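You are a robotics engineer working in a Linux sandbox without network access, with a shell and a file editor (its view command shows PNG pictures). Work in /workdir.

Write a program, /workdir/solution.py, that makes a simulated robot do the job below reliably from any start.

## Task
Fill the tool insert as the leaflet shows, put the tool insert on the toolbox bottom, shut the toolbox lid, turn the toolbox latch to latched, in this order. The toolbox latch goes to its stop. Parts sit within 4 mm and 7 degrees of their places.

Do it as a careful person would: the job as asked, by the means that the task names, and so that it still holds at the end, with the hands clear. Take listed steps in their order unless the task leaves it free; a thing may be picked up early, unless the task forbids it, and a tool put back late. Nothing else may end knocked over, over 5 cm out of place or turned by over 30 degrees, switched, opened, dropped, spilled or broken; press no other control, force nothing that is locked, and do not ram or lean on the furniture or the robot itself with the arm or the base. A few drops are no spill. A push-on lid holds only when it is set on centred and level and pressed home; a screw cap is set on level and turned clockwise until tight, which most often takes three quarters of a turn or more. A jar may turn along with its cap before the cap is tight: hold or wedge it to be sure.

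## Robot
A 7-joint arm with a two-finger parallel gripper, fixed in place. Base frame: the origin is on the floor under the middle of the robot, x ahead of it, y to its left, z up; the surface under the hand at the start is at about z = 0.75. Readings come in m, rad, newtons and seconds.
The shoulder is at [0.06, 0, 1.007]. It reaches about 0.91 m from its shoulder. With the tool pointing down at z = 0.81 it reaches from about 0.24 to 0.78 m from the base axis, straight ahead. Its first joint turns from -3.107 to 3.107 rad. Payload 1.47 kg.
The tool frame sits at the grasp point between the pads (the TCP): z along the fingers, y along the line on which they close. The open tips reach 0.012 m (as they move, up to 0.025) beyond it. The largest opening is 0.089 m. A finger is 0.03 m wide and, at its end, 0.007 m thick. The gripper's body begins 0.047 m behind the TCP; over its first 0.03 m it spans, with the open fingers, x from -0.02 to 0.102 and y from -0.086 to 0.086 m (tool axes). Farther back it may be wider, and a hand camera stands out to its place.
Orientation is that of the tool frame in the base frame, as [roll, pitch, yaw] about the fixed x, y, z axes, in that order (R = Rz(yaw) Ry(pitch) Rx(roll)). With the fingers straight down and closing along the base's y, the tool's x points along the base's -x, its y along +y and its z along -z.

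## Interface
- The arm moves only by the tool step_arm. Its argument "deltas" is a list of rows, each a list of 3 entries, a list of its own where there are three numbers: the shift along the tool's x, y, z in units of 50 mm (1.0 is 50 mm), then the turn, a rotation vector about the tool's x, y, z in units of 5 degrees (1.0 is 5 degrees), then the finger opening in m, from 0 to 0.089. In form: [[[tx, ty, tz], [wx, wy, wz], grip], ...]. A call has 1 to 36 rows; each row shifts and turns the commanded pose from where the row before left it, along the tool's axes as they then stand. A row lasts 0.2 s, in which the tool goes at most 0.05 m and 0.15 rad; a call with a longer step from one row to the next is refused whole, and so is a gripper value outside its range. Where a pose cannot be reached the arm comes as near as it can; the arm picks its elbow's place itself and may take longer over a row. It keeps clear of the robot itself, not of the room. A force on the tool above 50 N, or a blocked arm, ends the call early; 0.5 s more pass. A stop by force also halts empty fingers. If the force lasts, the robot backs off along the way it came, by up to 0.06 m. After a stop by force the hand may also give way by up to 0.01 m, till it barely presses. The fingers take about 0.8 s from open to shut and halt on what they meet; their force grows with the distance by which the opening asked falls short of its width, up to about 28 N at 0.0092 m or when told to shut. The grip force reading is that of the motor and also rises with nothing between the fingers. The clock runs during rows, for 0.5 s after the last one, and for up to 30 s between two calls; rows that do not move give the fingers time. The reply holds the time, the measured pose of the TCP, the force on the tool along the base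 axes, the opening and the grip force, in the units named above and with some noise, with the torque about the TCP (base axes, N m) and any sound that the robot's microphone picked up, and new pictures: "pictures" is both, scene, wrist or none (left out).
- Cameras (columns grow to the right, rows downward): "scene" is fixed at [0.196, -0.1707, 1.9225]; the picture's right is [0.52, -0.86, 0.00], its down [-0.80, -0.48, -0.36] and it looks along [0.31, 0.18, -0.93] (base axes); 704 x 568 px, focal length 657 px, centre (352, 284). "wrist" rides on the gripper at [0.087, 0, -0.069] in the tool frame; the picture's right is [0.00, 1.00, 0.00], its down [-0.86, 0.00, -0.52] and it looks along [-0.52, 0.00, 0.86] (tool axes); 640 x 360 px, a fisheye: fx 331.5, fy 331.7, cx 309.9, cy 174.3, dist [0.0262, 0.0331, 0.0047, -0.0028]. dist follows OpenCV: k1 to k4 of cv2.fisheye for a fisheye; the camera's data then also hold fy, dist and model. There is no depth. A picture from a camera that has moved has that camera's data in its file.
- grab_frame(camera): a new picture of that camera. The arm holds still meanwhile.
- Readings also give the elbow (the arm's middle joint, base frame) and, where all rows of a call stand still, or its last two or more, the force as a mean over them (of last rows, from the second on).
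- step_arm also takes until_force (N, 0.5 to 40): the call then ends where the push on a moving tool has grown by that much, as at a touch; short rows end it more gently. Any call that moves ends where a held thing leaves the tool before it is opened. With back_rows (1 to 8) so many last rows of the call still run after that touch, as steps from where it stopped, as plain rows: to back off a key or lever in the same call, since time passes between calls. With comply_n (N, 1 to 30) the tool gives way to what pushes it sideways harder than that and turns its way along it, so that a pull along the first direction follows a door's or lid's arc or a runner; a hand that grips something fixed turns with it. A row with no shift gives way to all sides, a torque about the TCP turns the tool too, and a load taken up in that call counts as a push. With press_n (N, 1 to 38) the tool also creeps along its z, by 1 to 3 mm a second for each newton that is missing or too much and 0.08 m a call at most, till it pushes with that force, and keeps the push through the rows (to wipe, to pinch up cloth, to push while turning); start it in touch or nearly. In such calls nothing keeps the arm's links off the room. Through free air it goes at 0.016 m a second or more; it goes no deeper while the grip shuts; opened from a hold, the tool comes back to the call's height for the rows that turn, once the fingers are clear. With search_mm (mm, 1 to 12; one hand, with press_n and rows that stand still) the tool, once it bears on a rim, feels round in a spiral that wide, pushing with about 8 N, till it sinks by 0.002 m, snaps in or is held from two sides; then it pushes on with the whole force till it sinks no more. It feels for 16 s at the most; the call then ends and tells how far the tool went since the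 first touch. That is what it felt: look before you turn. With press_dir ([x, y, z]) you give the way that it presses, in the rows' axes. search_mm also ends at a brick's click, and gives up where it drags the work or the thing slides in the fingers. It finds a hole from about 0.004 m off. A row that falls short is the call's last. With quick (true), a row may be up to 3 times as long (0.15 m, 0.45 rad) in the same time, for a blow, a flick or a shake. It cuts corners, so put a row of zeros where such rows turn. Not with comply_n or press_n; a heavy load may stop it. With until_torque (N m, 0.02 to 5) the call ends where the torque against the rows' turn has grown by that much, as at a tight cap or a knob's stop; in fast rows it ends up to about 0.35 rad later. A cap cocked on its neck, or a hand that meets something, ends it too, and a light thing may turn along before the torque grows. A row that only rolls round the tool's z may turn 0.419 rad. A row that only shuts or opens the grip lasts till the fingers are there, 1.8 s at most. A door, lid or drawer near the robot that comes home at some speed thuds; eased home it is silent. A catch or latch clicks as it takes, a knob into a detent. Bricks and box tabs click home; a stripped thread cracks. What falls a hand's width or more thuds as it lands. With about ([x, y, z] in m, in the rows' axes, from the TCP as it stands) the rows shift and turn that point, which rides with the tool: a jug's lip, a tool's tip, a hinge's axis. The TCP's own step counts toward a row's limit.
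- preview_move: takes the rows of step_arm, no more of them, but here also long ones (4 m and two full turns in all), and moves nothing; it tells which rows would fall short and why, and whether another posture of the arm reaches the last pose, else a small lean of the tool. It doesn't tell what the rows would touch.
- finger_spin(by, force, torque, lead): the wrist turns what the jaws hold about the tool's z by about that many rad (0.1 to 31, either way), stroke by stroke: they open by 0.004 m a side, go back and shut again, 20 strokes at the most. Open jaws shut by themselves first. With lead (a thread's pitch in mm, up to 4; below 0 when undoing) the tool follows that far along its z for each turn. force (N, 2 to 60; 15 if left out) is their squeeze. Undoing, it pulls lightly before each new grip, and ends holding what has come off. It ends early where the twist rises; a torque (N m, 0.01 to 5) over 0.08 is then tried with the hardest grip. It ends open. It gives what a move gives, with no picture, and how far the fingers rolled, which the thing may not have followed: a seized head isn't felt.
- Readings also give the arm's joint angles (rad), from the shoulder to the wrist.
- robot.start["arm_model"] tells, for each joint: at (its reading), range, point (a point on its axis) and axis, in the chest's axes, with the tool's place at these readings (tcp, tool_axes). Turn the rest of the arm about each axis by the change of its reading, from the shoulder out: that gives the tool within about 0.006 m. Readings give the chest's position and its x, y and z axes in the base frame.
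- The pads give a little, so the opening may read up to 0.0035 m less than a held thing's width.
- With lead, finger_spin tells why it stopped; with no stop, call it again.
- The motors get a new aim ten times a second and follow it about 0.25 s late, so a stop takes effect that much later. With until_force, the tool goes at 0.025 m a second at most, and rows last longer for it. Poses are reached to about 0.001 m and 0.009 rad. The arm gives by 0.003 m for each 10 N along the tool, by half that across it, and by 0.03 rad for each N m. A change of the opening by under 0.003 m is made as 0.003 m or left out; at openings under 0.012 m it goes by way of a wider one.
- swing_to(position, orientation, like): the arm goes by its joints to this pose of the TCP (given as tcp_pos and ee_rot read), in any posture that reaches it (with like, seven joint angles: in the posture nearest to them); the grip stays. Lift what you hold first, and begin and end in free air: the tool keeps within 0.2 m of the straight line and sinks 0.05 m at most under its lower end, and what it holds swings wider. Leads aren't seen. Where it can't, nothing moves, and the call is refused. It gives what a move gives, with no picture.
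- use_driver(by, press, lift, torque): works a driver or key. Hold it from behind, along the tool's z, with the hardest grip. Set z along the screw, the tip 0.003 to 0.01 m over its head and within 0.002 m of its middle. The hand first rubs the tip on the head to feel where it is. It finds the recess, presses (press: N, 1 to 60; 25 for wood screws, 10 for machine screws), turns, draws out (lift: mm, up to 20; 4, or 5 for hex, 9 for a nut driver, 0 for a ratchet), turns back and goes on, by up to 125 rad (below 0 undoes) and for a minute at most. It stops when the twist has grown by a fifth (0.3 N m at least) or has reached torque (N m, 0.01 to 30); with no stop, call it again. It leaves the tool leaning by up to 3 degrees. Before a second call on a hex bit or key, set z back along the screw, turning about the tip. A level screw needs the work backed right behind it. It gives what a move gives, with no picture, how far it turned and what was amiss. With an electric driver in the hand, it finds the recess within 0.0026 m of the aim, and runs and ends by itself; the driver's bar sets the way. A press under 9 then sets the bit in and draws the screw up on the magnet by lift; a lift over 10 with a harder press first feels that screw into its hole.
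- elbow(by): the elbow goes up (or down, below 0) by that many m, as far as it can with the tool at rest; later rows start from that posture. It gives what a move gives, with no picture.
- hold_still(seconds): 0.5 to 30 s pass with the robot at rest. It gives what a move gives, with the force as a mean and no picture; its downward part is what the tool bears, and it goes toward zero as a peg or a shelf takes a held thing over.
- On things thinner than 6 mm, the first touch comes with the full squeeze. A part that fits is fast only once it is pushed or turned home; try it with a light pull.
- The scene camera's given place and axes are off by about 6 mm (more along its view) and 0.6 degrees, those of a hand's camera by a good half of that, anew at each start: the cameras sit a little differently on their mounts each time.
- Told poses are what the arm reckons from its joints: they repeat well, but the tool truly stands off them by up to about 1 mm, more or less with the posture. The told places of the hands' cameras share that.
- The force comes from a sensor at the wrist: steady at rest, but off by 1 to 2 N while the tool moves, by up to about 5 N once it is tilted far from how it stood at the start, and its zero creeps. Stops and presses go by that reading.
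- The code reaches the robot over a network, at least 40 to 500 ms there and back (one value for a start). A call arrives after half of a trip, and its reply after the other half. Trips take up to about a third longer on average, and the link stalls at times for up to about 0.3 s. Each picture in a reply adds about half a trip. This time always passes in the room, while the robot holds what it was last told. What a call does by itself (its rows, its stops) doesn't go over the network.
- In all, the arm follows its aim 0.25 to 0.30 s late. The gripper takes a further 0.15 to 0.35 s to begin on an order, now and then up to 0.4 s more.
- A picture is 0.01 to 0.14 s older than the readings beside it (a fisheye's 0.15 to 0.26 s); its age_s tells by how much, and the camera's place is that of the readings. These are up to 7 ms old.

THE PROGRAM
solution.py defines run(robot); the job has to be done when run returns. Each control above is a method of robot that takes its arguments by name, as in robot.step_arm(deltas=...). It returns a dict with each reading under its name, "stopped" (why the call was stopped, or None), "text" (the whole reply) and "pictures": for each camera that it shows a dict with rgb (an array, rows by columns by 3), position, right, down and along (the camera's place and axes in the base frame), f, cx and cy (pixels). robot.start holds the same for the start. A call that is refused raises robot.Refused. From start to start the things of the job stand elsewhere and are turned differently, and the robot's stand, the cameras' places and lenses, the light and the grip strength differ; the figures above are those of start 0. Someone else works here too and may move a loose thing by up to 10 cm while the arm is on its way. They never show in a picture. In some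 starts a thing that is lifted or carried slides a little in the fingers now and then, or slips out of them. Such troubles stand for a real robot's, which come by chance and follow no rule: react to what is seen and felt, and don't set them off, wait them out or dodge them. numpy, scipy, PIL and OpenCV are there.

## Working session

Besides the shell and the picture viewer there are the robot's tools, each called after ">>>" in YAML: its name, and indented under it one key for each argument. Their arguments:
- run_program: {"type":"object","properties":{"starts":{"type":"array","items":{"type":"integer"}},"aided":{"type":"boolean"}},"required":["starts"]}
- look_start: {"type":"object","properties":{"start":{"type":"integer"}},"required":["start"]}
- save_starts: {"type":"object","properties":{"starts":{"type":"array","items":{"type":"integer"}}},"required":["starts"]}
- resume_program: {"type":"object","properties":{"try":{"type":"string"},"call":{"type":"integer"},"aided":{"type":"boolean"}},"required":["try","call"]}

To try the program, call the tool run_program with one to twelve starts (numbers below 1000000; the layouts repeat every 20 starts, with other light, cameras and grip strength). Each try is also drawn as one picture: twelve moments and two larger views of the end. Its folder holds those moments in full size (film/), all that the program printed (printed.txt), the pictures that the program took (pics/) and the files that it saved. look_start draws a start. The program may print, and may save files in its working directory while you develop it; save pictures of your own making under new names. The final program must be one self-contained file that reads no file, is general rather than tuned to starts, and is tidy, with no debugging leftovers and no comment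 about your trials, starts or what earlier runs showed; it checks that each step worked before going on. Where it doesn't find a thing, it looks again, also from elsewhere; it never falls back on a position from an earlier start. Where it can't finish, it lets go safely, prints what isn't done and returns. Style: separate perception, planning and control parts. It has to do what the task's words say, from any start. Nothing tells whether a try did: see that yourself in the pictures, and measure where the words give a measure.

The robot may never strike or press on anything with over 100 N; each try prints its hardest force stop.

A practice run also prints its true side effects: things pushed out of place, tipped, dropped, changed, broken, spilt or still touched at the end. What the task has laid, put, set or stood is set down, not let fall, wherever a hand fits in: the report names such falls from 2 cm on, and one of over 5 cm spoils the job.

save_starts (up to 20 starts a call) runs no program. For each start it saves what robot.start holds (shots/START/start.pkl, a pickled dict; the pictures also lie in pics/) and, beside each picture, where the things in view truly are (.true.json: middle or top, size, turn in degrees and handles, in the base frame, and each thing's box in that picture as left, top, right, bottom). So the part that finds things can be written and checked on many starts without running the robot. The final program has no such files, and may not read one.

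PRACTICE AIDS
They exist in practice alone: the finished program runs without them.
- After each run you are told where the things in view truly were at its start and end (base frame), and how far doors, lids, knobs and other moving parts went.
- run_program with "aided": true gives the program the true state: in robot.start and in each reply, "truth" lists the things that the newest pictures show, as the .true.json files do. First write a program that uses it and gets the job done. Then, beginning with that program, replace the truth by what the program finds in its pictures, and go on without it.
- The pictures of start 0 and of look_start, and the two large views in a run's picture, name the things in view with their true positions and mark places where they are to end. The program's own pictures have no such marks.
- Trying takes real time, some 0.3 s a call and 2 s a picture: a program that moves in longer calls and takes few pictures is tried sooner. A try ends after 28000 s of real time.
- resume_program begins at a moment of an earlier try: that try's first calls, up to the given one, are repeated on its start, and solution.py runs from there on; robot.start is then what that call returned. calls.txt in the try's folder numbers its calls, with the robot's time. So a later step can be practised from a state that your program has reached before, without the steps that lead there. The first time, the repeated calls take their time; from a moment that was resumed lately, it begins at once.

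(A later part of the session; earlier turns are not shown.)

```bash
cd /workdir && cat > dev/pl.sh <<'E'
#!/bin/bash
# pl.sh run from to : compact log
sed -n "${2:-1},${3:-\$}p" /workdir/runs/$1/p.txt | grep -v ' swing 0' | sed -e 's/ q \[[^]]*\]//' -e 's/step_ //' -e 's/^ *//' -e "s/{'until_force': /u/" -e 's/  */ /g' | cut -c1-${4:-170}
E
chmod +x dev/pl.sh; wc -l runs/015_start6/p.txt; dev/pl.sh 015_start6 14 260
```

```text
670 runs/015_start6/p.txt
fit sight tool inser ok sup [95] col 0.88 d [ 0.5 -0.6 -0. 0. 0. 0.8]
#12 3 t 31.5 [548.5, -50.7, 846.6] F [-0.22, -0.08, -0.46] g 88.7 0.1 PIC 
#14 3 t 35.3 [533.3, -39.2, 847.1] F [-0.58, -0.25, -0.29] g 88.7 0.0 PIC 
#16 3 t 40.1 [522.1, -53.7, 846.6] F [-0.14, -0.19, 0.61] g 88.7 0.0 PIC 
#18 3 t 44.5 [536.2, -65.6, 847.0] F [-0.13, 0.1, 0.38] g 88.7 0.1 PIC 
== take_stock @18 
detect big cross- [88 98 77] col 0.98 [ 494.1 -211.1 760.3] -77/-2 2.5s
detect slim flat NONE 1.6s
detect slim cross [63 97 88] col 0.94 [ 633.3 -495.6 755.3] 38/-2 2.2s
detect mains test [60 82 93 76] col 0.61 [ 621.2 -250.3 756.5] -72/-2 2.5s
#21 3 t 59.5 [678.2, 3.8, 872.2] F [-0.42, -0.27, 0.36] g 88.7 0.1 PIC 
detect green sock [67] col 0.34 [698.1 -41.6 766.5] -138/0 0.3s
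detect yellow soc [79] col 0.66 [642.1 50.6 771.5] -85/90 0.5s
detect red socket [73] col 0.86 [575.6 -49. 760. ] 136/0 0.5s
detect pink socke [82] col 0.79 [509.9 -85.3 763. ] 150/0 0.5s
detect purple soc [81] col 0.61 [698.3 50.5 771.5] 178/90 0.5s
detect white sock NONE 0.4s
== fill_insert @21 
== seat big cross-head screwdriver @21 
== find big cross-head screwdriver @21 
#23 3 t 65.6 [489.2, -212.2, 854.3] F [-0.21, -0.34, 0.51] g 88.7 0.1 PIC 
fit sight big cross- ok sup [79] col 0.98 d [-0.6 -2.2 -0. 0. -0. -0.4]
detect slim flat NONE 0.5s
#25 3 t 72.5 [496.4, -210.4, 854.6] F [-0.53, -0.06, -0.38] g 88.7 0.1 PIC 
fit measure big cross- ok sup [78 86] col 0.90 d [-0.2 0.1 0.1 -0. -0.5 0.1]
fit measure big cross- ok sup [76 86] col 0.90 d [ 0.1 0. 0. 0. -0. -0. ]
== take big cross-head screwdriver @25 
#26 4 t 75.5 [496.4, -210.4, 854.6] F [-0.52, -0.05, -0.39] g 36.7 0.2 
#28 3 t 82.8 [483.4, -169.5, 850.9] F [-0.54, -0.43, -0.23] g 36.7 0.0 PIC 
fit keep_up_with big cross- ok sup [94] col 0.71 d [ 0.7 -0.6 -0. 0. 0. -0.4]
#29 12 u5} t 86.2 [483.4, -170.1, 806.0] F [-0.5, -0.3, -0.1] g 36.7 0.1 
#30 3 t 87.5 [483.4, -170.1, 806.0] F [-0.47, -0.27, -0.09] g 36.7 0.1 PIC 
fit keep_up_with big cross- ok sup [90] col 0.79 d [ 0. 0. 0. -0. -0. -0.1]
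#31 17 u5} t 91.9 [483.1, -169.9, 781.6] F [-0.4, -0.4, -0.3] g 36.7 0.1 
#32 4 t 94.0 [483.2, -170.0, 782.0] F [-0.5, -0.41, -0.09] g 27.5 27.7 
#33 3 t 95.3 [483.2, -170.0, 782.0] F [-0.44, -0.48, 0.01] g 27.5 27.6 PIC 
fit check_hold big cross- ok sup [85] col 0.64 d [-0.5 0.4 -0.5 -0. -0.4 -0.2]
#34 13 t 98.9 [483.4, -169.9, 851.4] F [-0.5, -0.2, -0.8] g 27.5 28.1 
== put @34 big cross-head screwdriver
#38 3 t 104.4 [487.1, 78.0, 857.6] F [-0.65, -0.23, -0.71] g 27.5 27.9 PIC 
fit check_hold big cross- ok sup [94] col 0.63 d [ 0.6 -0.3 -0.6 0. 0.1 -0. ]
fit keep_up_with tool inser ok sup [67] col 0.90 d [ 0.6 -0.5 0. 0. 0. -0.1]
#39 12 u5} t 107.8 [486.3, 76.0, 812.6] F [-0.7, -0.4, -0.6] g 27.5 27.9 
#40 3 t 109.2 [486.8, 76.9, 812.4] F [-0.78, -0.28, -0.63] g 27.5 28.7 PIC 
fit check_hold big cross- ok sup [75] col 0.65 d [ 0.9 0.3 -0.6 0. 0.3 0. ]
fit keep_up_with tool inser ok sup [60] col 0.50 d [ 2.2 0.9 -0. -0. 0. -0. ]
#41 11 u5} t 112.4 [488.2, 73.2, 800.0] F [-0.6, -0.2, -0.6] g 27.5 28.0 
#42 2 t 113.6 [487.3, 73.8, 799.7] F [-0.6, -0.3, -0.7] g 27.5 27.5 
#43 2 t 114.7 [488.3, 73.1, 799.6] F [-0.7, -0.3, -0.7] g 27.5 28.2 
#44 2 t 115.9 [487.2, 73.9, 799.6] F [-0.6, -0.4, -0.6] g 27.5 28.2 
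#45 2 t 117.0 [487.2, 73.8, 799.6] F [-0.5, -0.4, -0.6] g 27.5 28.3 
#46 27 u3.5} t 121.6 [488.0, 73.5, 789.8] F [-0.6, -0.2, 0.2] g 27.5 28.0 ["stopped in row 19: the force on the tool changed by as much as was asked; the commanded pose n
#47 4 t 123.6 [487.8, 73.4, 789.9] F [-0.56, -0.32, -0.06] g 32.0 0.1 
#48 12 t 126.8 [487.9, 73.8, 857.0] F [-0.6, -0.4, -0.3] g 32.0 0.1 
#49 3 t 128.1 [487.8, 73.6, 856.7] F [-0.52, -0.37, -0.15] g 32.0 0.1 PIC 
fit keep_up_with tool inser ok sup [73] col 0.50 d [ 0.2 1.3 0. -0. 0. -0.6]
fit check_seat big cross- ok sup [89] col 0.81 d [ 1.8 -0.3 1.2 0. 0.2 -0.3]
== seat slim flat screwdriver @49 
== find slim flat screwdriver @49 
#51 3 t 133.2 [-76.8, -377.6, 945.8] F [-1.03, -0.33, -1.1] g 32.0 0.0 PIC 
detect slim flat NONE 0.5s
#53 3 t 137.1 [-159.2, -603.3, 945.8] F [-1.16, -0.2, -1.23] g 32.0 0.0 PIC 
detect slim flat [64] col 1.00 [ -97.7 -500.9 755.4] -24/0 0.5s
#55 3 t 143.2 [-100.3, -505.4, 849.9] F [-0.09, -0.09, 0.58] g 32.0 0.0 PIC 
fit sight slim flat FAIL sup [24] col 0.00 d [-1.2 -0.6 0. -0. 0. 0.9]
detect slim flat NONE 0.3s
#57 3 t 149.2 [130.2, -396.2, 946.0] F [-1.01, -0.19, -0.71] g 32.0 0.0 PIC 
fit sight slim flat FAIL sup [5] col 0.00 d [0.1 1.3 0. 0. 0. 3.7]
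detect slim flat NONE 0.5s
#59 3 t 153.1 [172.1, -632.2, 946.1] F [-1.04, -0.21, -0.73] g 32.0 0.0 PIC 
fit sight slim flat FAIL
detect slim flat [72] col 0.61 [ 484.4 -431.1 755.4] 44/0 0.5s
#61 3 t 159.2 [487.4, -434.7, 849.5] F [-0.35, -0.12, 0.17] g 32.0 0.1 PIC 
fit sight slim flat ok sup [68] col 1.00 d [4.4 2.6 0. 0. 0. 0.1]
#63 3 t 164.9 [481.5, -422.6, 848.9] F [-0.43, -0.19, 0.45] g 32.0 0.1 PIC 
fit measure slim flat ok sup [86 80] col 1.00 d [ 5.9 0. 0.2 0. -0.1 0.1]
fit measure slim flat ok sup [86 71] col 1.00 d [ 0. -0.1 -0. -0. -0. -0. ]
== take slim flat screwdriver @63 
#64 4 t 167.5 [481.5, -422.6, 848.9] F [-0.4, -0.22, 0.43] g 20.7 0.1 
#66 3 t 171.3 [461.3, -450.5, 848.5] F [-0.12, 0.04, 0.72] g 20.7 0.0 PIC 
fit keep_up_with slim flat ok sup [97] col 0.96 d [ 0.3 -0.1 0. -0. 0. -0.2]
#67 12 u5} t 174.6 [461.7, -449.8, 803.0] F [-0.2, 0.0, 0.8] g 20.7 0.0 
#68 3 t 176.0 [461.7, -449.9, 803.5] F [-0.18, -0.01, 0.76] g 20.7 0.1 PIC 
fit keep_up_with slim flat ok sup [83] col 1.00 d [ 0.6 0.2 0. 0. -0. 0.1]
#69 17 u5} t 180.3 [462.2, -449.5, 778.0] F [-0.1, -0.3, 1.3] g 20.7 0.1 
#70 4 t 182.3 [462.3, -449.1, 778.0] F [-0.01, 0.11, 0.88] g 10.4 28.5 
#71 3 t 183.6 [462.3, -449.1, 778.0] F [-0.02, 0.06, 0.82] g 10.4 27.9 PIC 
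fit check_hold slim flat ok sup [67] col 0.95 d [-0.7 -0.5 0. 0.1 0.1 0. ]
#72 13 t 187.2 [462.4, -448.6, 847.9] F [-0.2, 0.0, 0.4] g 10.4 27.8 
== put @72 slim flat screwdriver
#76 3 t 194.6 [541.4, 90.0, 861.4] F [-0.45, -0.13, 0.04] g 10.4 27.8 PIC 
fit check_hold slim flat ok sup [85] col 0.29 d [-1.2 0.6 -0.7 -0.1 -0.5 0.1]
fit keep_up_with tool inser ok sup [73] col 0.95 d [ 0.4 -0.6 -0. 0. 0. -0. ]
#77 12 u5} t 198.0 [540.8, 90.3, 815.5] F [-0.2, -0.1, -0.2] g 10.4 27.7 
#78 3 t 199.3 [540.7, 90.4, 815.7] F [-0.27, -0.13, -0.08] g 10.4 27.9 PIC 
fit check_hold slim flat ok sup [73] col 0.31 d [-0.2 0.1 0.7 -0. 0.4 -0. ]
fit keep_up_with tool inser ok sup [62] col 0.50 d [ 0.8 -0. -0. 0. 0. 0. ]
#79 9 u5} t 202.1 [540.4, 90.3, 804.2] F [-0.5, -0.3, -0.1] g 10.4 27.9 
#80 2 t 203.3 [539.8, 89.2, 804.2] F [-0.5, -0.1, -0.1] g 10.4 28.3 
#81 2 t 204.5 [540.2, 90.3, 804.0] F [-0.4, -0.3, -0.1] g 10.4 27.8 
#82 2 t 205.6 [540.4, 88.9, 804.1] F [-0.4, -0.2, 0.0] g 10.4 27.7 
#83 2 t 206.8 [540.2, 90.5, 804.0] F [-0.4, 0.0, -0.1] g 10.4 27.8 
#84 27 u3.5} t 212.9 [540.1, 90.5, 790.6] F [-0.3, -0.2, 0.4] g 10.4 28.0 ["stopped in row 27: the force on the tool changed by as much as was asked; the commanded pose n
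#85 4 t 214.6 [540.1, 90.5, 790.6] F [-0.34, -0.18, -0.01] g 16.3 0.0 
#86 13 t 218.0 [539.8, 89.5, 860.0] F [-0.5, -0.2, -0.1] g 16.3 0.1 
#87 3 t 219.4 [539.9, 89.5, 860.1] F [-0.43, -0.18, -0.11] g 16.3 0.1 PIC 
fit keep_up_with tool inser ok sup [72] col 0.46 d [-0.6 0.1 -0. 0. 0. 0. ]
fit check_seat slim flat ok sup [89] col 1.00 d [-1.1 -0.2 -0.4 0. 0.6 0.1]
== seat slim cross-head screwdriver @87 
== find slim cross-head screwdriver @87 
#89 3 t 225.0 [612.3, -499.3, 847.8] F [-0.05, -0.17, 0.98] g 16.3 0.0 PIC 
fit sight slim cross ok sup [65] col 0.81 d [-1.9 2.4 0. -0. 0. 0.5]
#91 3 t 229.0 [626.8, -491.1, 849.7] F [-0.33, -0.25, 0.27] g 16.3 0.1 PIC 
fit measure slim cross ok sup [64 88] col 0.73 d [ 0.9 -0. 0. 0. -0.5 -0.1]
fit measure slim cross ok sup [63 88] col 0.73 d [ 0. -0. 0. -0. -0. 0.2]
== take slim cross-head screwdriver @91 
#92 4 t 231.6 [626.9, -491.1, 849.7] F [-0.3, -0.24, 0.27] g 21.3 0.0 
#94 3 t 235.6 [600.5, -513.7, 849.5] F [-0.33, -0.12, 0.3] g 21.3 0.0 PIC 
fit keep_up_with slim cross ok sup [90] col 0.92 d [ 0.2 -0.5 0. -0. 0. -0.7]
#95 12 u5} t 238.9 [601.0, -514.6, 804.5] F [-0.4, -0.4, 0.4] g 21.3 0.0 
#96 3 t 240.3 [601.0, -514.6, 804.6] F [-0.38, -0.1, 0.22] g 21.6 0.1 PIC 
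fit keep_up_with slim cross ok sup [89] col 0.98 d [ 0.3 0.4 -0. 0. 0. 0.5]
#97 17 u5} t 244.6 [600.5, -514.1, 779.9] F [-0.3, 0.0, 0.4] g 21.3 0.1 
#98 2 t 245.8 [600.5, -514.0, 779.9] F [-0.3, -0.1, 0.4] g 21.3 0.0 
#99 2 t 247.0 [600.9, -513.3, 779.8] F [-0.3, -0.1, 0.4] g 21.3 0.1 
#100 2 t 248.1 [601.9, -513.8, 779.9] F [-0.3, -0.1, 0.3] g 21.3 0.0 
#101 2 t 249.3 [600.5, -513.9, 780.3] F [-0.3, -0.1, 0.3] g 21.3 0.0 
#102 4 t 251.2 [600.5, -513.8, 780.1] F [-0.34, -0.19, 0.38] g 11.2 27.4 
#103 3 t 252.6 [600.5, -513.8, 780.2] F [-0.33, -0.17, 0.43] g 11.2 27.7 PIC 
fit check_hold slim cross ok sup [82] col 0.34 d [ 0.1 -1.1 -0.2 0.1 -0.2 0.5]
#104 13 t 256.1 [600.7, -514.5, 849.5] F [-0.3, -0.2, 0.0] g 11.2 28.1 
== put @104 slim cross-head screwdriver
#106 3 t 260.0 [572.4, -9.4, 861.7] F [-0.09, -0.03, 0.34] g 11.2 27.4 PIC 
fit check_hold slim cross ok sup [89] col 0.56 d [-0.5 0.2 -0.4 -0.1 -0.9 0.5]
fit keep_up_with tool inser ok sup [90] col 0.86 d [-2. 0.4 -0. -0. -0. -0. ]
#107 12 u5} t 263.4 [572.8, -7.6, 816.9] F [-0.1, 0.1, 0.3] g 11.2 27.9 
#108 3 t 264.8 [572.9, -7.6, 817.2] F [-0.03, 0.0, 0.31] g 11.2 28.1 PIC 
fit check_hold slim cross ok sup [92] col 0.61 d [-0.2 0.4 -0.2 -0. -0.6 -0.4]
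fit keep_up_with tool inser ok sup [86] col 0.87 d [-0.3 -0.2 0. -0. -0. 0. ]
#109 9 u5} t 267.6 [572.8, -7.1, 805.3] F [0.1, -0.1, 0.3] g 11.2 28.5 
#110 27 u3.5} t 273.4 [573.1, -6.6, 792.7] F [0.0, 0.0, 1.0] g 11.2 28.0 ["stopped in row 25: the force on the tool changed by as much as was asked; the commanded pose no
#111 4 t 275.4 [573.0, -6.6, 792.8] F [-0.01, 0.03, 0.41] g 16.0 0.1 
#112 13 t 278.7 [572.7, -6.4, 862.0] F [-0.2, 0.2, 0.4] g 16.0 0.1 
#113 3 t 280.1 [572.6, -6.5, 861.7] F [-0.1, 0.05, 0.45] g 16.0 0.1 PIC 
fit keep_up_with tool inser ok sup [88] col 0.90 d [ 0.2 0. 0. 0. -0. -0. ]
fit check_seat slim cross ok sup [88] col 0.76 d [-0.5 0.4 -0.1 0. 0.2 -0.4]
== seat mains tester @113 
== find mains tester @113 
#115 3 t 285.2 [616.3, -252.4, 851.0] F [0.04, 0.08, 0.84] g 16.0 0.1 PIC 
fit sight mains test ok sup [97] col 0.73 d [-1.9 -1.7 -0. 0. -0. -0.5]
#117 3 t 291.5 [623.2, -247.4, 850.3] F [-0.27, 0.35, -0.03] g 16.0 0.1 PIC 
fit measure mains test ok sup [96 93] col 0.76 d [ 0.1 0.1 0.2 0. 0. -0.1]
fit measure mains test ok sup [97 93] col 0.76 d [-0. -0. 0. -0. 0. 0.]
== take mains tester @117 
#118 4 t 294.6 [623.2, -247.4, 850.3] F [-0.22, 0.36, -0.03] g 24.0 0.1 
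#120 3 t 302.0 [610.1, -219.0, 849.5] F [-0.33, 0.05, 0.11] g 24.0 0.1 PIC 
fit keep_up_with mains test ok sup [95] col 0.57 d [ 0.2 -0.2 -0. 0. 0. -0.1]
#121 12 u5} t 305.4 [610.1, -219.4, 804.1] F [-0.3, 0.0, 0.2] g 24.0 0.1 
#122 3 t 306.7 [610.1, -219.4, 804.3] F [-0.3, 0.03, 0.28] g 24.0 0.0 PIC 
fit keep_up_with mains test ok sup [89] col 0.77 d [ 0.5 0.1 -0. 0. 0. -0.1]
#123 17 u5} t 311.1 [609.9, -220.9, 777.9] F [-0.2, 0.1, 0.3] g 24.0 0.1 
#124 2 t 312.2 [610.4, -220.0, 778.1] F [-0.2, -0.1, 0.3] g 24.0 0.1 
#125 4 t 314.4 [610.5, -220.2, 778.9] F [-0.24, 0.06, 0.27] g 15.1 28.1 
#126 3 t 315.7 [610.5, -220.2, 778.9] F [-0.21, 0.08, 0.3] g 15.1 27.8 PIC 
fit check_hold mains test ok sup [83] col 0.65 d [-0.3 -0.2 -0. 0. 0.2 0.1]
#127 13 t 319.3 [610.3, -220.0, 848.2] F [-0.2, 0.0, 0.0] g 15.1 28.1 
== put @127 mains tester
#131 3 t 327.9 [528.4, 0.1, 859.8] F [0.26, 0.37, 0.41] g 15.1 27.5 PIC 
fit check_hold mains test ok sup [92] col 0.59 d [ 2. 0.5 -0.9 -0. 0.2 0.1]
fit keep_up_with tool inser ok sup [88] col 0.76 d [ 0.1 0.1 -0. 0. -0. -0. ]
#132 12 u5} t 331.3 [529.4, 1.3, 814.6] F [0.3, 0.5, 0.5] g 15.1 27.2 
#133 3 t 332.7 [529.4, 1.4, 814.6] F [0.3, 0.52, 0.44] g 15.1 27.8 PIC 
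fit check_hold mains test ok sup [96] col 0.58 d [ 0.4 -0.2 -0.2 0. 0.6 -0. ]
fit keep_up_with tool inser ok sup [82] col 0.88 d [-0.3 0. -0. 0. -0. -0.1]
#134 13 u5} t 336.4 [530.0, -4.2, 801.9] F [0.3, 0.3, 0.4] g 15.1 28.0 
#135 2 t 337.5 [529.0, -3.4, 802.2] F [0.4, 0.3, 0.3] g 15.1 27.8 
#136 2 t 338.7 [529.9, -2.4, 801.9] F [0.4, 0.4, 0.2] g 15.1 28.2 
#137 2 t 339.8 [529.9, -4.3, 802.3] F [0.4, 0.4, 0.3] g 15.1 27.8 
#138 2 t 341.0 [529.2, -3.3, 801.9] F [0.4, 0.4, 0.4] g 15.1 27.7 
#139 27 u3.5} t 346.2 [529.1, -2.3, 791.3] F [0.4, 0.4, 0.9] g 15.1 28.2 ["stopped in row 22: the force on the tool changed by as much as was asked; the commanded pose no
#140 4 t 348.1 [529.1, -2.3, 791.3] F [0.43, 0.55, 0.48] g 18.9 0.1 
#141 14 t 351.8 [528.7, 2.9, 859.0] F [0.4, 0.3, 0.2] g 18.9 0.1 
#142 3 t 353.2 [528.6, 3.0, 858.6] F [0.41, 0.31, 0.25] g 18.9 0.1 PIC 
fit keep_up_with tool inser ok sup [81] col 0.76 d [ 0.3 0.8 0. 0. -0. 0.1]
fit check_seat mains test ok sup [88] col 0.59 d [ 1.6 0.2 0.7 0. -0.9 -0.1]
== seat green socket @142 
== find green socket @142 
#144 3 t 356.9 [692.4, -47.1, 834.2] F [0.45, 0.33, 0.51] g 18.9 0.1 PIC 
fit sight green sock FAIL sup [31] col 0.97 d [ 2.9 -0.2 -0. 0. 0. -0.5]
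detect green sock [92] col 0.60 [699.2 -40.7 771.5] -111/89 0.5s
fit sight yellow soc ok sup [90] col 0.84 d [-2.1 0.7 0. 0. 0. 0.4]
fit sight purple soc ok sup [74] col 0.58 d [-1.1 -1.9 0. -0. 0. 0.5]
detect white sock [72] col 0.67 [631.6 -38.4 771.5] 87/90 0.5s
#146 3 t 361.3 [697.5, -35.4, 848.2] F [0.01, 0.13, 0.0] g 18.9 0.0 PIC 
fit measure green sock ok sup [93 81] col 0.49 d [ 1.3 -0.7 1.3 0. 0. 0. ]
fit measure green sock FAIL sup [87 50] col 0.52 d [-0.9 0.4 0. 0. 0. 0. ]
#148 3 t 365.4 [661.3, -38.3, 967.2] F [0.39, 0.2, 1.01] g 18.9 0.1 PIC 
fit sight green sock ok sup [100] col 0.51 d [ 0.5 -0.2 0. 0. 0. -0. ]
#150 3 t 369.3 [696.7, -46.8, 847.6] F [0.29, 0.35, 0.33] g 18.9 0.0 PIC 
fit sight green sock ok sup [81] col 0.27 d [ 1.2 -0.4 0. 0. -0. -0.1]
fit sight yellow soc ok sup [85] col 0.61 d [ 1.9 0.1 -0. -0. -0. 0.2]
fit sight purple soc ok sup [86] col 0.98 d [ 1.3 1.5 0. 0. -0. 0.1]
fit sight white sock ok sup [75] col 0.35 d [-1.1 0.3 0. 0. 0. 0. ]
#152 3 t 374.9 [696.3, -37.1, 848.1] F [0.06, 0.25, 0.03] g 18.9 0.1 PIC 
fit measure green sock ok sup [78 73] col 0.37 d [-0.6 -0.1 1.1 0. 0. 0. ]
fit measure green sock ok sup [81 69] col 0.23 d [ 0.1 -0.1 0. 0. 0. 0. ]
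== take green socket @152 
#153 4 t 378.3 [696.3, -37.1, 848.1] F [0.04, 0.21, 0.1] g 24.0 0.1 
```

```bash
cd /workdir && dev/pl.sh 015_start6 260 670 150 | sed -e 's/F \[[^]]*\] //' -e 's/ t [0-9.]* / /' -e 's/\["stopped in row \([0-9]*\).*/STOP \1/' | grep -v '^#[0-9]* 3 .*PIC' 
```

```text
fit keep_up_with green sock ok sup [76] col 0.45 d [ 0.5 -0.5 0. 0. 0. 0. ]
#156 12 u5} [700.2, -35.4, 823.2] g 24.0 0.1 
fit keep_up_with green sock ok sup [82] col 0.43 d [ 0.2 -0.3 0. 0. 0. 0. ]
#158 17 u5} [700.7, -35.0, 798.1] g 24.0 0.0 
#159 4 [700.8, -35.1, 798.3] g 14.5 27.7 
fit check_hold green sock ok sup [91] col 0.40 d [-0.4 -0.1 0. 0.1 -0.2 -0.1]
#161 13 [701.1, -35.1, 867.6] g 14.5 27.8 
== put @161 green socket
fit check_hold green sock ok sup [83] col 0.41 d [-1.1 0.5 -0.7 0.1 -1.5 0.4]
fit keep_up_with tool inser ok sup [92] col 0.50 d [ 0.2 0.4 0. 0. -0. 0. ]
#165 12 u5} [505.2, -71.9, 817.2] g 14.5 27.5 
fit check_hold green sock ok sup [95] col 0.35 d [-0.1 -0.1 0.2 0.1 0.6 -0. ]
fit keep_up_with tool inser ok sup [87] col 0.37 d [ 0.4 0.1 0. 0. -0. 0. ]
#167 9 u5} [505.8, -71.6, 806.2] g 14.5 27.6 
#168 27 u3.5} [506.2, -71.1, 793.0] g 14.5 27.6 STOP 26
#169 4 [506.2, -71.1, 793.0] g 18.4 0.1 
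#170 13 [505.9, -71.6, 862.6] g 18.4 0.1 
fit keep_up_with tool inser ok sup [93] col 0.41 d [-1.4 0.6 0. -0. -0. 0.2]
fit check_seat green sock ok sup [68] col 0.46 d [ 0. -0.3 0.4 -0. 1.2 -0. ]
== seat yellow socket @171 
== find yellow socket @171 
fit sight yellow soc ok sup [86] col 0.33 d [ 1.7 0. 0. -0. 0. 0.2]
fit sight purple soc ok sup [82] col 0.44 d [-0.6 1. 0. 0. -0. -0.5]
fit sight white sock FAIL sup [76] col 0.00 d [-1.2 0. 0. -0. 0. -0.2]
detect white sock [77] col 1.00 [632.2 -57.3 758. ] 24/0 0.5s
fit measure yellow soc ok sup [86 81] col 0.46 d [-0.7 0.3 1.4 0. 0. 0. ]
fit measure yellow soc ok sup [78 52] col 0.57 d [ 0.3 -0.1 0. 0. 0. 0. ]
== take yellow socket @177 
#178 4 [639.8, 54.5, 847.6] g 22.4 0.1 
fit keep_up_with yellow soc FAIL sup [91] col 0.17 d [-0. -0.8 0. 0. 0. 0. ]
!! SETBACK the yellow socket isn't where it was
== back_off @180 
#181 4 [641.9, 60.0, 866.6] g 30.4 0.1 
#182 1 u10} [641.9, 59.9, 866.6] g 30.4 0.3 
== seat yellow socket @182 
== find yellow socket @182 
fit sight yellow soc ok sup [87] col 0.33 d [ 0. 0.2 0. 0. 0. -0.2]
fit sight purple soc ok sup [79] col 0.33 d [ 0.2 -0.2 0. -0. 0. -0.2]
fit sight white sock FAIL sup [38] col 0.79 d [ 3.2 -1. -0. -0. -0. -0.6]
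detect white sock [62] col 0.30 [630.8 -51.5 767. ] -123/0 0.5s
fit measure yellow soc ok sup [88 79] col 0.43 d [ 0.2 -0.6 1.1 0. 0. 0. ]
fit measure yellow soc ok sup [83 60] col 0.56 d [0. 0.3 0. 0. 0. 0. ]
== take yellow socket @186 
#187 4 [639.7, 54.8, 848.0] g 22.4 0.1 
fit keep_up_with yellow soc ok sup [82] col 0.32 d [-0.8 0.2 0. 0. 0. 0. ]
#190 12 u5} [652.5, 46.6, 820.9] g 22.4 0.0 
fit keep_up_with yellow soc ok sup [85] col 0.33 d [-0.4 -0.1 0. 0. 0. 0. ]
#192 17 u5} [652.9, 46.4, 796.8] g 22.4 0.0 
#193 4 [653.8, 45.8, 796.7] g 12.1 27.6 
fit check_hold yellow soc ok sup [75] col 0.67 d [ 0.3 -0.3 0. 0.1 -0. -0.3]
#195 13 [652.9, 45.8, 866.9] g 12.1 27.9 
== put @195 yellow socket
fit check_hold yellow soc ok sup [86] col 0.65 d [ 1.2 0.7 -1.2 -0.1 0.7 0.7]
fit keep_up_with tool inser ok sup [93] col 0.55 d [-0.5 -0. -0. 0. -0. -0. ]
#198 12 u5} [541.0, -73.3, 815.0] g 12.1 27.7 
fit check_hold yellow soc ok sup [81] col 0.50 d [ 0.3 -0.3 -0.9 -0.1 -1. -0.3]
fit keep_up_with tool inser ok sup [84] col 0.58 d [ 0.5 -0.3 0. -0. -0. 0. ]
#200 10 u5} [541.1, -74.5, 802.5] g 12.1 27.8 
#201 2 [541.0, -74.5, 802.7] g 12.1 27.7 
#202 2 [542.3, -73.9, 802.3] g 12.1 28.1 
#203 2 [540.9, -74.6, 802.6] g 12.1 27.6 
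#204 2 [541.6, -73.7, 802.5] g 12.1 27.3 
#205 27 u3.5} [541.8, -73.7, 791.8] g 12.1 27.7 STOP 21
#206 4 [541.9, -73.6, 791.8] g 16.8 0.1 
#207 12 [541.4, -74.4, 859.7] g 16.8 0.1 
fit keep_up_with tool inser ok sup [92] col 0.73 d [-0.2 0.2 0. 0. -0. -0. ]
fit check_seat yellow soc ok sup [86] col 0.50 d [ 1.1 0.8 -0.1 0. 0.1 0. ]
== seat red socket @208 
== find red socket @208 
fit sight red socket FAIL sup [47] col 0.98 d [-2.3 0.9 0. -0. -0. -0.6]
detect red socket [75] col 0.40 [700.4 4.7 771.5] -148/90 0.6s
fit sight red socket ok sup [94] col 0.54 d [ 2.3 -0.2 0. -0. 0. -0.1]
fit sight purple soc ok sup [79] col 1.00 d [ 0.5 -0.1 0. -0. 0. 0.5]
fit sight white sock ok sup [58] col 0.50 d [-1. 0.1 0. -0. -0. -2.6]
detect white sock [77] col 0.25 [581.5 -16.2 762. ] -91/0 0.5s
fit measure red socket ok sup [94 84] col 0.51 d [-0.6 -0.2 1.2 0. 0. 0. ]
fit measure red socket ok sup [52 86] col 0.48 d [-0.4 -0.5 -0. 0. 0. 0. ]
== take red socket @214 
#215 4 [696.7, 8.9, 847.8] g 20.7 0.0 
fit keep_up_with red socket ok sup [80] col 0.51 d [-0.5 -0.9 0. 0. 0. 0. ]
#218 12 u5} [693.6, -3.8, 820.9] g 20.7 0.0 
fit keep_up_with red socket ok sup [77] col 0.73 d [ 0.1 -0.5 -0. 0. 0. 0. ]
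#220 17 u5} [694.2, -3.2, 795.9] g 20.7 0.1 
#221 4 [694.0, -3.2, 795.7] g 11.2 27.5 
fit check_hold red socket ok sup [80] col 0.99 d [-0.3 -0.1 0. 0.1 -0. 0.1]
#223 13 [694.4, -2.9, 865.5] g 11.2 27.9 
== put @223 red socket
fit check_hold red socket ok sup [80] col 0.98 d [ 1. 0.4 -1. 0.1 0.4 -0.4]
fit keep_up_with tool inser ok sup [84] col 0.87 d [-0.5 -0.2 -0. 0. -0. -0.1]
#226 12 u5} [573.2, -66.3, 814.9] g 11.2 27.9 
fit check_hold red socket ok sup [85] col 0.65 d [-0.3 -0.1 0.1 -0.1 -0.7 0.1]
fit keep_up_with tool inser ok sup [73] col 0.78 d [-0.3 -0.1 0. -0. -0. 0.1]
#228 9 u5} [573.8, -66.5, 802.8] g 11.2 28.0 
#229 27 u3.5} [573.8, -67.2, 790.5] g 11.2 27.7 STOP 23
#230 4 [573.8, -67.2, 790.5] g 16.3 0.1 
#231 13 [573.3, -66.4, 859.6] g 16.3 0.1 
fit keep_up_with tool inser ok sup [83] col 0.89 d [ 1.6 -0. -0. 0. -0. -0.3]
fit check_seat red socket ok sup [74] col 0.62 d [-0.6 0. 0.7 0. 0.3 0. ]
== seat pink socket @232 
== find pink socket @232 
fit sight pink socke FAIL sup [17] col 0.63 d [-0.9 -1.3 -0. -0. 0. 2.7]
detect pink socke NONE 0.6s
fit sight pink socke FAIL sup [23] col 0.65 d [ 2.1 1.6 0. 0. 0. -4.8]
detect pink socke [77] col 0.45 [644.4 4.4 771.5] -119/90 0.6s
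fit sight pink socke ok sup [79] col 0.49 d [ 1.8 -1.5 0. 0. 0. 1.2]
fit sight purple soc ok sup [83] col 0.99 d [-0.5 0.2 -0. -0. -0. -0.2]
fit sight white sock FAIL sup [84] col 0.00 d [ 1.1 -1.3 -0. 0. 0. 1.5]
detect white sock NONE 0.6s
fit measure pink socke ok sup [87 82] col 0.37 d [-0.6 -0.4 1.4 0. 0. 0. ]
fit measure pink socke ok sup [69 58] col 0.40 d [ 0. 0.7 -0. 0. 0. 0. ]
== take pink socket @242 
#243 4 [640.5, 9.0, 847.5] g 26.4 0.1 
fit keep_up_with pink socke ok sup [79] col 0.27 d [-0.9 0.3 0. 0. 0. 0. ]
#246 12 u5} [642.9, 5.3, 818.1] g 26.4 0.1 
fit keep_up_with pink socke ok sup [75] col 0.58 d [-0.1 0.4 -0. 0. 0. 0. ]
#248 17 u5} [643.1, 5.4, 792.5] g 26.4 0.0 
#249 2 [643.3, 5.4, 792.9] g 26.4 0.1 
#250 2 [642.7, 4.4, 793.1] g 26.4 0.0 
#251 2 [644.0, 4.7, 792.8] g 26.4 0.0 
#252 2 [642.6, 4.5, 793.0] g 26.4 0.0 
#253 4 [642.6, 4.6, 792.9] g 18.0 27.8 
fit check_hold pink socke ok sup [81] col 0.67 d [-0.7 -0.5 -0.1 -0.1 -0.2 0.1]
#255 13 [642.5, 4.7, 862.8] g 18.0 27.7 
== put @255 pink socket
fit check_hold pink socke ok sup [83] col 0.66 d [-0.2 0.6 -0.9 0.2 0.1 -0.1]
fit keep_up_with tool inser ok sup [95] col 0.68 d [ 0.9 0.3 0. -0. -0. -0. ]
#260 12 u5} [510.6, -95.0, 812.5] g 18.0 27.9 
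fit check_hold pink socke ok sup [86] col 0.66 d [ 0.3 -0.1 -0.3 0.1 -0.6 0. ]
fit keep_up_with tool inser ok sup [89] col 0.22 d [ 0.2 0.3 0. 0. -0. -0. ]
#262 9 u5} [510.4, -95.6, 799.9] g 18.0 28.1 
#263 2 [510.5, -95.6, 800.1] g 18.0 28.0 
#264 2 [510.5, -95.6, 800.1] g 18.0 28.1 
#265 2 [509.7, -95.0, 800.1] g 18.0 27.5 
#266 2 [510.5, -95.7, 799.9] g 18.0 28.2 
#267 27 u3.5} [510.5, -95.4, 787.9] g 18.0 27.7 STOP 25
#268 4 [510.6, -95.4, 787.9] g 21.6 0.1 
#269 12 [511.2, -95.2, 856.9] g 21.6 0.0 
fit keep_up_with tool inser ok sup [96] col 0.61 d [-0.4 -0. -0. 0. -0. 0.1]
fit check_seat pink socke ok sup [70] col 0.50 d [-0.5 -0.1 0.1 -0. 0.1 -0. ]
== seat purple socket @270 
== find purple socket @270 
fit sight purple soc ok sup [73] col 0.65 d [ 0.6 -0.5 0. -0. 0. -0.6]
fit measure purple soc ok sup [78 92] col 0.54 d [-0.5 -0.2 1.1 0. 0. 0. ]
fit measure purple soc ok sup [60 89] col 0.51 d [ 0. -0.4 -0. 0. 0. 0. ]
== take purple socket @276 
#277 4 [695.9, 55.2, 847.4] g 25.7 0.0 
fit keep_up_with purple soc ok sup [85] col 0.49 d [-0.4 -0.5 0. 0. 0. 0. ]
#280 12 u5} [702.3, 56.2, 817.9] g 25.7 0.1 
fit keep_up_with purple soc ok sup [80] col 0.22 d [ 0.2 -0.3 0. 0. 0. 0. ]
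#282 17 u5} [702.7, 55.8, 793.4] g 25.7 0.0 
#283 4 [702.6, 55.7, 793.3] g 16.8 28.0 
fit check_hold purple soc ok sup [74] col 0.22 d [-0.3 0. -0.1 -0. 0.1 0. ]
#285 13 [702.9, 56.0, 862.8] g 16.8 27.9 
== put @285 purple socket
fit check_hold purple soc ok sup [90] col 0.60 d [-1. -0.5 -0.5 -0.1 -0.5 -0.4]
fit keep_up_with tool inser ok sup [87] col 0.76 d [-0.1 -0.1 0. 0. -0. 0.1]
#288 12 u5} [547.7, -94.6, 812.3] g 16.8 27.5 
fit check_hold purple soc ok sup [81] col 0.55 d [ 0.2 0.1 -0.3 0. -0.3 0.1]
fit keep_up_with tool inser ok sup [78] col 0.78 d [-0.1 0.1 0. -0. -0. -0.1]
#290 9 u5} [547.7, -94.7, 800.7] g 16.8 28.0 
#291 2 [547.1, -95.8, 800.2] g 16.8 27.7 
#292 2 [548.6, -95.2, 800.3] g 16.8 28.3 
#293 2 [547.3, -94.5, 800.0] g 16.8 27.5 
#294 2 [548.0, -96.1, 800.0] g 16.8 27.8 
#295 27 u3.5} [547.9, -95.8, 788.2] g 16.8 28.1 STOP 25
#296 4 [547.9, -95.7, 788.2] g 21.3 0.0 
#297 13 [546.9, -94.8, 857.0] g 21.3 0.1 
fit keep_up_with tool inser ok sup [86] col 0.72 d [ 0.2 -0.2 0. -0. -0. 0. ]
fit check_seat purple soc ok sup [69] col 0.65 d [-0.2 0.1 0.4 -0. 1.2 0. ]
== seat white socket @298 
== find white socket @298 
fit sight white sock ok sup [57] col 0.50 d [ 0.6 -1.9 -0. -0. -0. -2.4]
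detect white sock [74] col 0.67 [501.9 -76.8 758. ] 97/0 0.5s
fit measure white sock ok sup [94 73] col 0.73 d [-0.5 2.9 -5.3 -0. 1.1 0.6]
!! SETBACK the white socket can't be got at
== back_off @306 
#307 4 [489.7, -86.5, 824.0] g 29.2 0.2 
#308 9 u10} [489.0, -86.3, 866.7] g 29.2 0.0 
== seat white socket @308 
== find white socket @308 
fit sight white sock FAIL sup [36] col 0.85 d [-1.3 -0.7 -0. -0. -0. -0.9]
detect white sock [72] col 0.82 [632.8 -40.3 771.5] -171/90 0.5s
fit sight white sock ok sup [64] col 0.54 d [ 2.2 -0.1 0. -0. 0. 0.5]
detect white sock [69] col 0.58 [630.6 -40.5 771.5] -80/90 0.6s
fit measure white sock ok sup [70 74] col 0.63 d [-0.5 1. 1.7 0. 0. 0. ]
fit measure white sock ok sup [57 62] col 0.59 d [ 0.4 0.1 -0. 0. 0. 0. ]
== take white socket @314 
#315 4 [629.4, -34.9, 847.3] g 25.2 0.1 
fit keep_up_with white sock ok sup [72] col 0.88 d [-1.6 0.7 0. 0. 0. 0. ]
#318 12 u5} [633.6, -32.9, 817.9] g 25.2 0.0 
fit keep_up_with white sock ok sup [71] col 0.39 d [-0.5 -0.4 0. 0. 0. 0. ]
#320 17 u5} [633.3, -33.1, 792.4] g 25.2 0.0 
#321 4 [633.4, -33.1, 792.7] g 16.0 28.1 
fit check_hold white sock ok sup [66] col 0.84 d [-0.7 -0.1 -0.1 -0.1 0.2 -0.1]
#323 13 [633.3, -33.6, 863.0] g 16.0 27.5 
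== put @323 white socket
fit check_hold white sock ok sup [79] col 1.00 d [ 0.9 -0.2 -1.5 -0.1 2.1 -0.2]
fit keep_up_with tool inser ok sup [89] col 0.76 d [-0.6 -0.2 0. 0. -0. -0.1]
#326 12 u5} [579.8, -92.4, 810.6] g 16.0 28.2 
fit check_hold white sock ok sup [74] col 1.00 d [-0.3 -0.2 -0.1 -0.1 -0.3 -0.1]
fit keep_up_with tool inser ok sup [86] col 0.61 d [ 0.2 0.3 0. -0. -0. -0.1]
#328 9 u5} [580.0, -92.6, 798.7] g 16.0 28.0 
#329 2 [580.9, -91.5, 798.9] g 16.0 28.1 
#330 2 [580.0, -92.7, 798.7] g 16.0 27.8 
#331 2 [580.7, -91.6, 798.7] g 16.0 27.4 
#332 2 [580.7, -91.7, 798.7] g 16.0 28.4 
#333 27 u3.5} [580.4, -92.0, 788.1] g 16.0 28.0 STOP 21
#334 4 [580.4, -92.0, 788.1] g 20.1 0.1 
#335 12 [580.8, -92.1, 856.0] g 20.1 0.0 
fit keep_up_with tool inser ok sup [93] col 0.54 d [ 0.4 0.1 0. 0. -0. 0.2]
fit check_seat white sock ok sup [66] col 0.67 d [-0.8 -0.6 -0.3 -0. -0.1 -0. ]
== find tool insert @336 
fit sight tool inser ok sup [85] col 0.60 d [ 0.4 -0.3 0. 0. 0. 0.2]
fit measure tool inser ok sup [89 87] col 0.58 d [ 0.2 -0.1 -0. 0. 0. -0.2]
fit check_seat big cross- ok sup [77 94] col 0.91 d [ 1. -0.1 1.3 -0. -0.4 -0.1]
fit check_seat slim flat ok sup [70 72] col 0.85 d [-0.3 -0.8 -0.3 0. 0.5 0.2]
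fit check_seat slim cross ok sup [88 90] col 0.84 d [-0.4 0.3 -0.4 0. 0.1 -0.5]
fit check_seat mains test ok sup [97 90] col 0.69 d [ 1.4 -0. 0.2 0. -0.2 0.1]
fit check_seat green sock ok sup [76 81] col 0.44 d [-0.1 -0. -1. -0. 0.2 0. ]
fit check_seat yellow soc ok sup [90 88] col 0.50 d [-0.1 -0.5 -0.1 0. -0.2 -0. ]
fit check_seat red socket ok sup [79 81] col 0.38 d [-0.4 -0.5 -0.4 -0. -0.2 0. ]
fit check_seat pink socke ok sup [87 83] col 0.49 d [-0.1 -0. -0.7 0. 0.3 0. ]
fit check_seat purple soc ok sup [82 74] col 0.49 d [ 0. 0.1 -0.3 0. 1.1 0. ]
fit check_seat white sock ok sup [75 82] col 0.83 d [-0.3 0. -0.9 0. 1.2 -0. ]
== stow_insert @340 
== find toolbox @340 
fit sight toolbox ok sup [56] col 0.79 d [-6. 2.8 -0. 0. 0. -0.6]
detect toolbox [90] col 0.70 [565.7 331.4 750. ] 27/0 0.2s
fit measure toolbox ok sup [89 94] col 0.76 d [ 0.1 0. 0. -0. -0. 0. ]
== find tool insert @344 
fit sight tool inser ok sup [90] col 0.62 d [-0.2 0.2 0. 0. 0. 0.2]
fit measure tool inser ok sup [91 87] col 0.54 d [ 0.1 -0.1 0. 0. 0. -0.1]
== take tool insert @348 
#349 4 [546.2, 6.9, 884.1] g 20.1 0.0 
fit keep_up_with tool inser ok sup [83] col 0.74 d [-0.1 0. 0. 0. -0. 0.2]
#352 12 u5} [538.3, -47.7, 843.5] g 20.1 0.1 
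fit keep_up_with tool inser ok sup [74] col 0.63 d [-0.2 -0.3 0. 0. -0. -0.1]
#354 17 u5} [538.2, -47.3, 817.3] g 20.1 0.1 
#355 4 [538.2, -47.0, 817.4] g 12.1 27.9 
fit check_hold tool inser ok sup [64] col 0.70 d [-0.1 0.8 -0. -0.1 0.1 -0. ]
#357 13 [538.2, -47.3, 887.4] g 12.1 27.7 
== put @357 tool insert
#358 36 [586.3, 133.3, 1025.1] g 12.1 28.1 
#359 34 [541.2, 377.6, 970.9] g 12.1 27.9 
fit check_hold tool inser ok sup [81] col 0.74 d [ 1. -1.2 -0.4 0.3 0.1 0.4]
fit keep_up_with toolbox ok sup [89] col 1.00 d [-0.2 -0.8 0. -0. 0. -0.3]
#361 13 u5} [541.2, 378.1, 920.2] g 12.1 27.9 
fit check_hold tool inser ok sup [81] col 0.82 d [ 0.2 0.1 0.1 -0.5 0.1 -0.1]
fit keep_up_with toolbox ok sup [85] col 1.00 d [ 0.6 0.1 0. -0. 0. 0. ]
#363 36 u5} [543.6, 378.9, 867.4] g 12.1 27.9 
#364 24 u5} [544.7, 379.2, 831.1] g 12.1 27.9 
#365 2 [544.4, 381.0, 831.3] g 12.1 28.1 
#366 2 [545.5, 380.4, 831.2] g 12.1 27.6 
#367 2 [543.9, 380.2, 830.9] g 12.1 28.5 
#368 2 [544.6, 381.0, 831.0] g 12.1 27.8 
#369 27 u3.5} [544.7, 380.6, 821.5] g 12.1 27.9 STOP 21
#370 4 [544.7, 380.6, 821.4] g 16.0 0.2 
#371 27 [540.8, 379.2, 971.6] g 16.0 0.1 
fit keep_up_with toolbox ok sup [90] col 0.48 d [-0.5 -0.3 0. -0. 0. 0. ]
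fit keep_up_with tool inser ok sup [78] col 0.80 d [-0.3 0.2 -0. -0. -0. 0. ]
== shut_lid @372 
== find toolbox @372 
fit sight toolbox ok sup [83] col 0.71 d [-0. 1.1 -0. -0. -0. 0.2]
fit measure toolbox ok sup [83 85] col 0.60 d [ 0.1 -0.1 -0. -0. -0. 0. ]
#377 4 [484.7, 290.4, 998.0] g 46.1 0.1 
preview {'stopped': None, 'every row is in reach': '', 'truth': [{'name': 'tool insert', 'centre': [0.568, 0.333, 0.785], 'size': [0.228, 0.101, 0.064
fit keep_up_with toolbox FAIL sup [32] col 0.97 d [ 0. -0.4 -0. -0. 0. 0.2]
!! SETBACK the toolbox isn't where it was
== back_off @380 
#381 4 [678.4, 388.7, 1028.1] g 54.1 0.1 
== shut_lid @381 
== find toolbox @381 
fit sight toolbox ok sup [72] col 0.67 d [-0.2 0.1 -0. -0. -0. -0.1]
fit measure toolbox ok sup [77 80] col 0.60 d [ 0.3 -0.1 -0. -0. -0. 0. ]
#386 4 [484.7, 290.5, 997.8] g 46.1 0.0 
preview {'stopped': None, 'every row is in reach': '', 'truth': [{'name': 'tool insert', 'centre': [0.568, 0.333, 0.785], 'size': [0.228, 0.101, 0.064
fit keep_up_with toolbox FAIL sup [35] col 0.97 d [-0.3 -0.5 -0. 0. 0. 0.3]
!! SETBACK the toolbox isn't where it was
== back_off @389 
#390 4 [677.4, 388.8, 1027.9] g 54.1 0.0 
real s 1419
```

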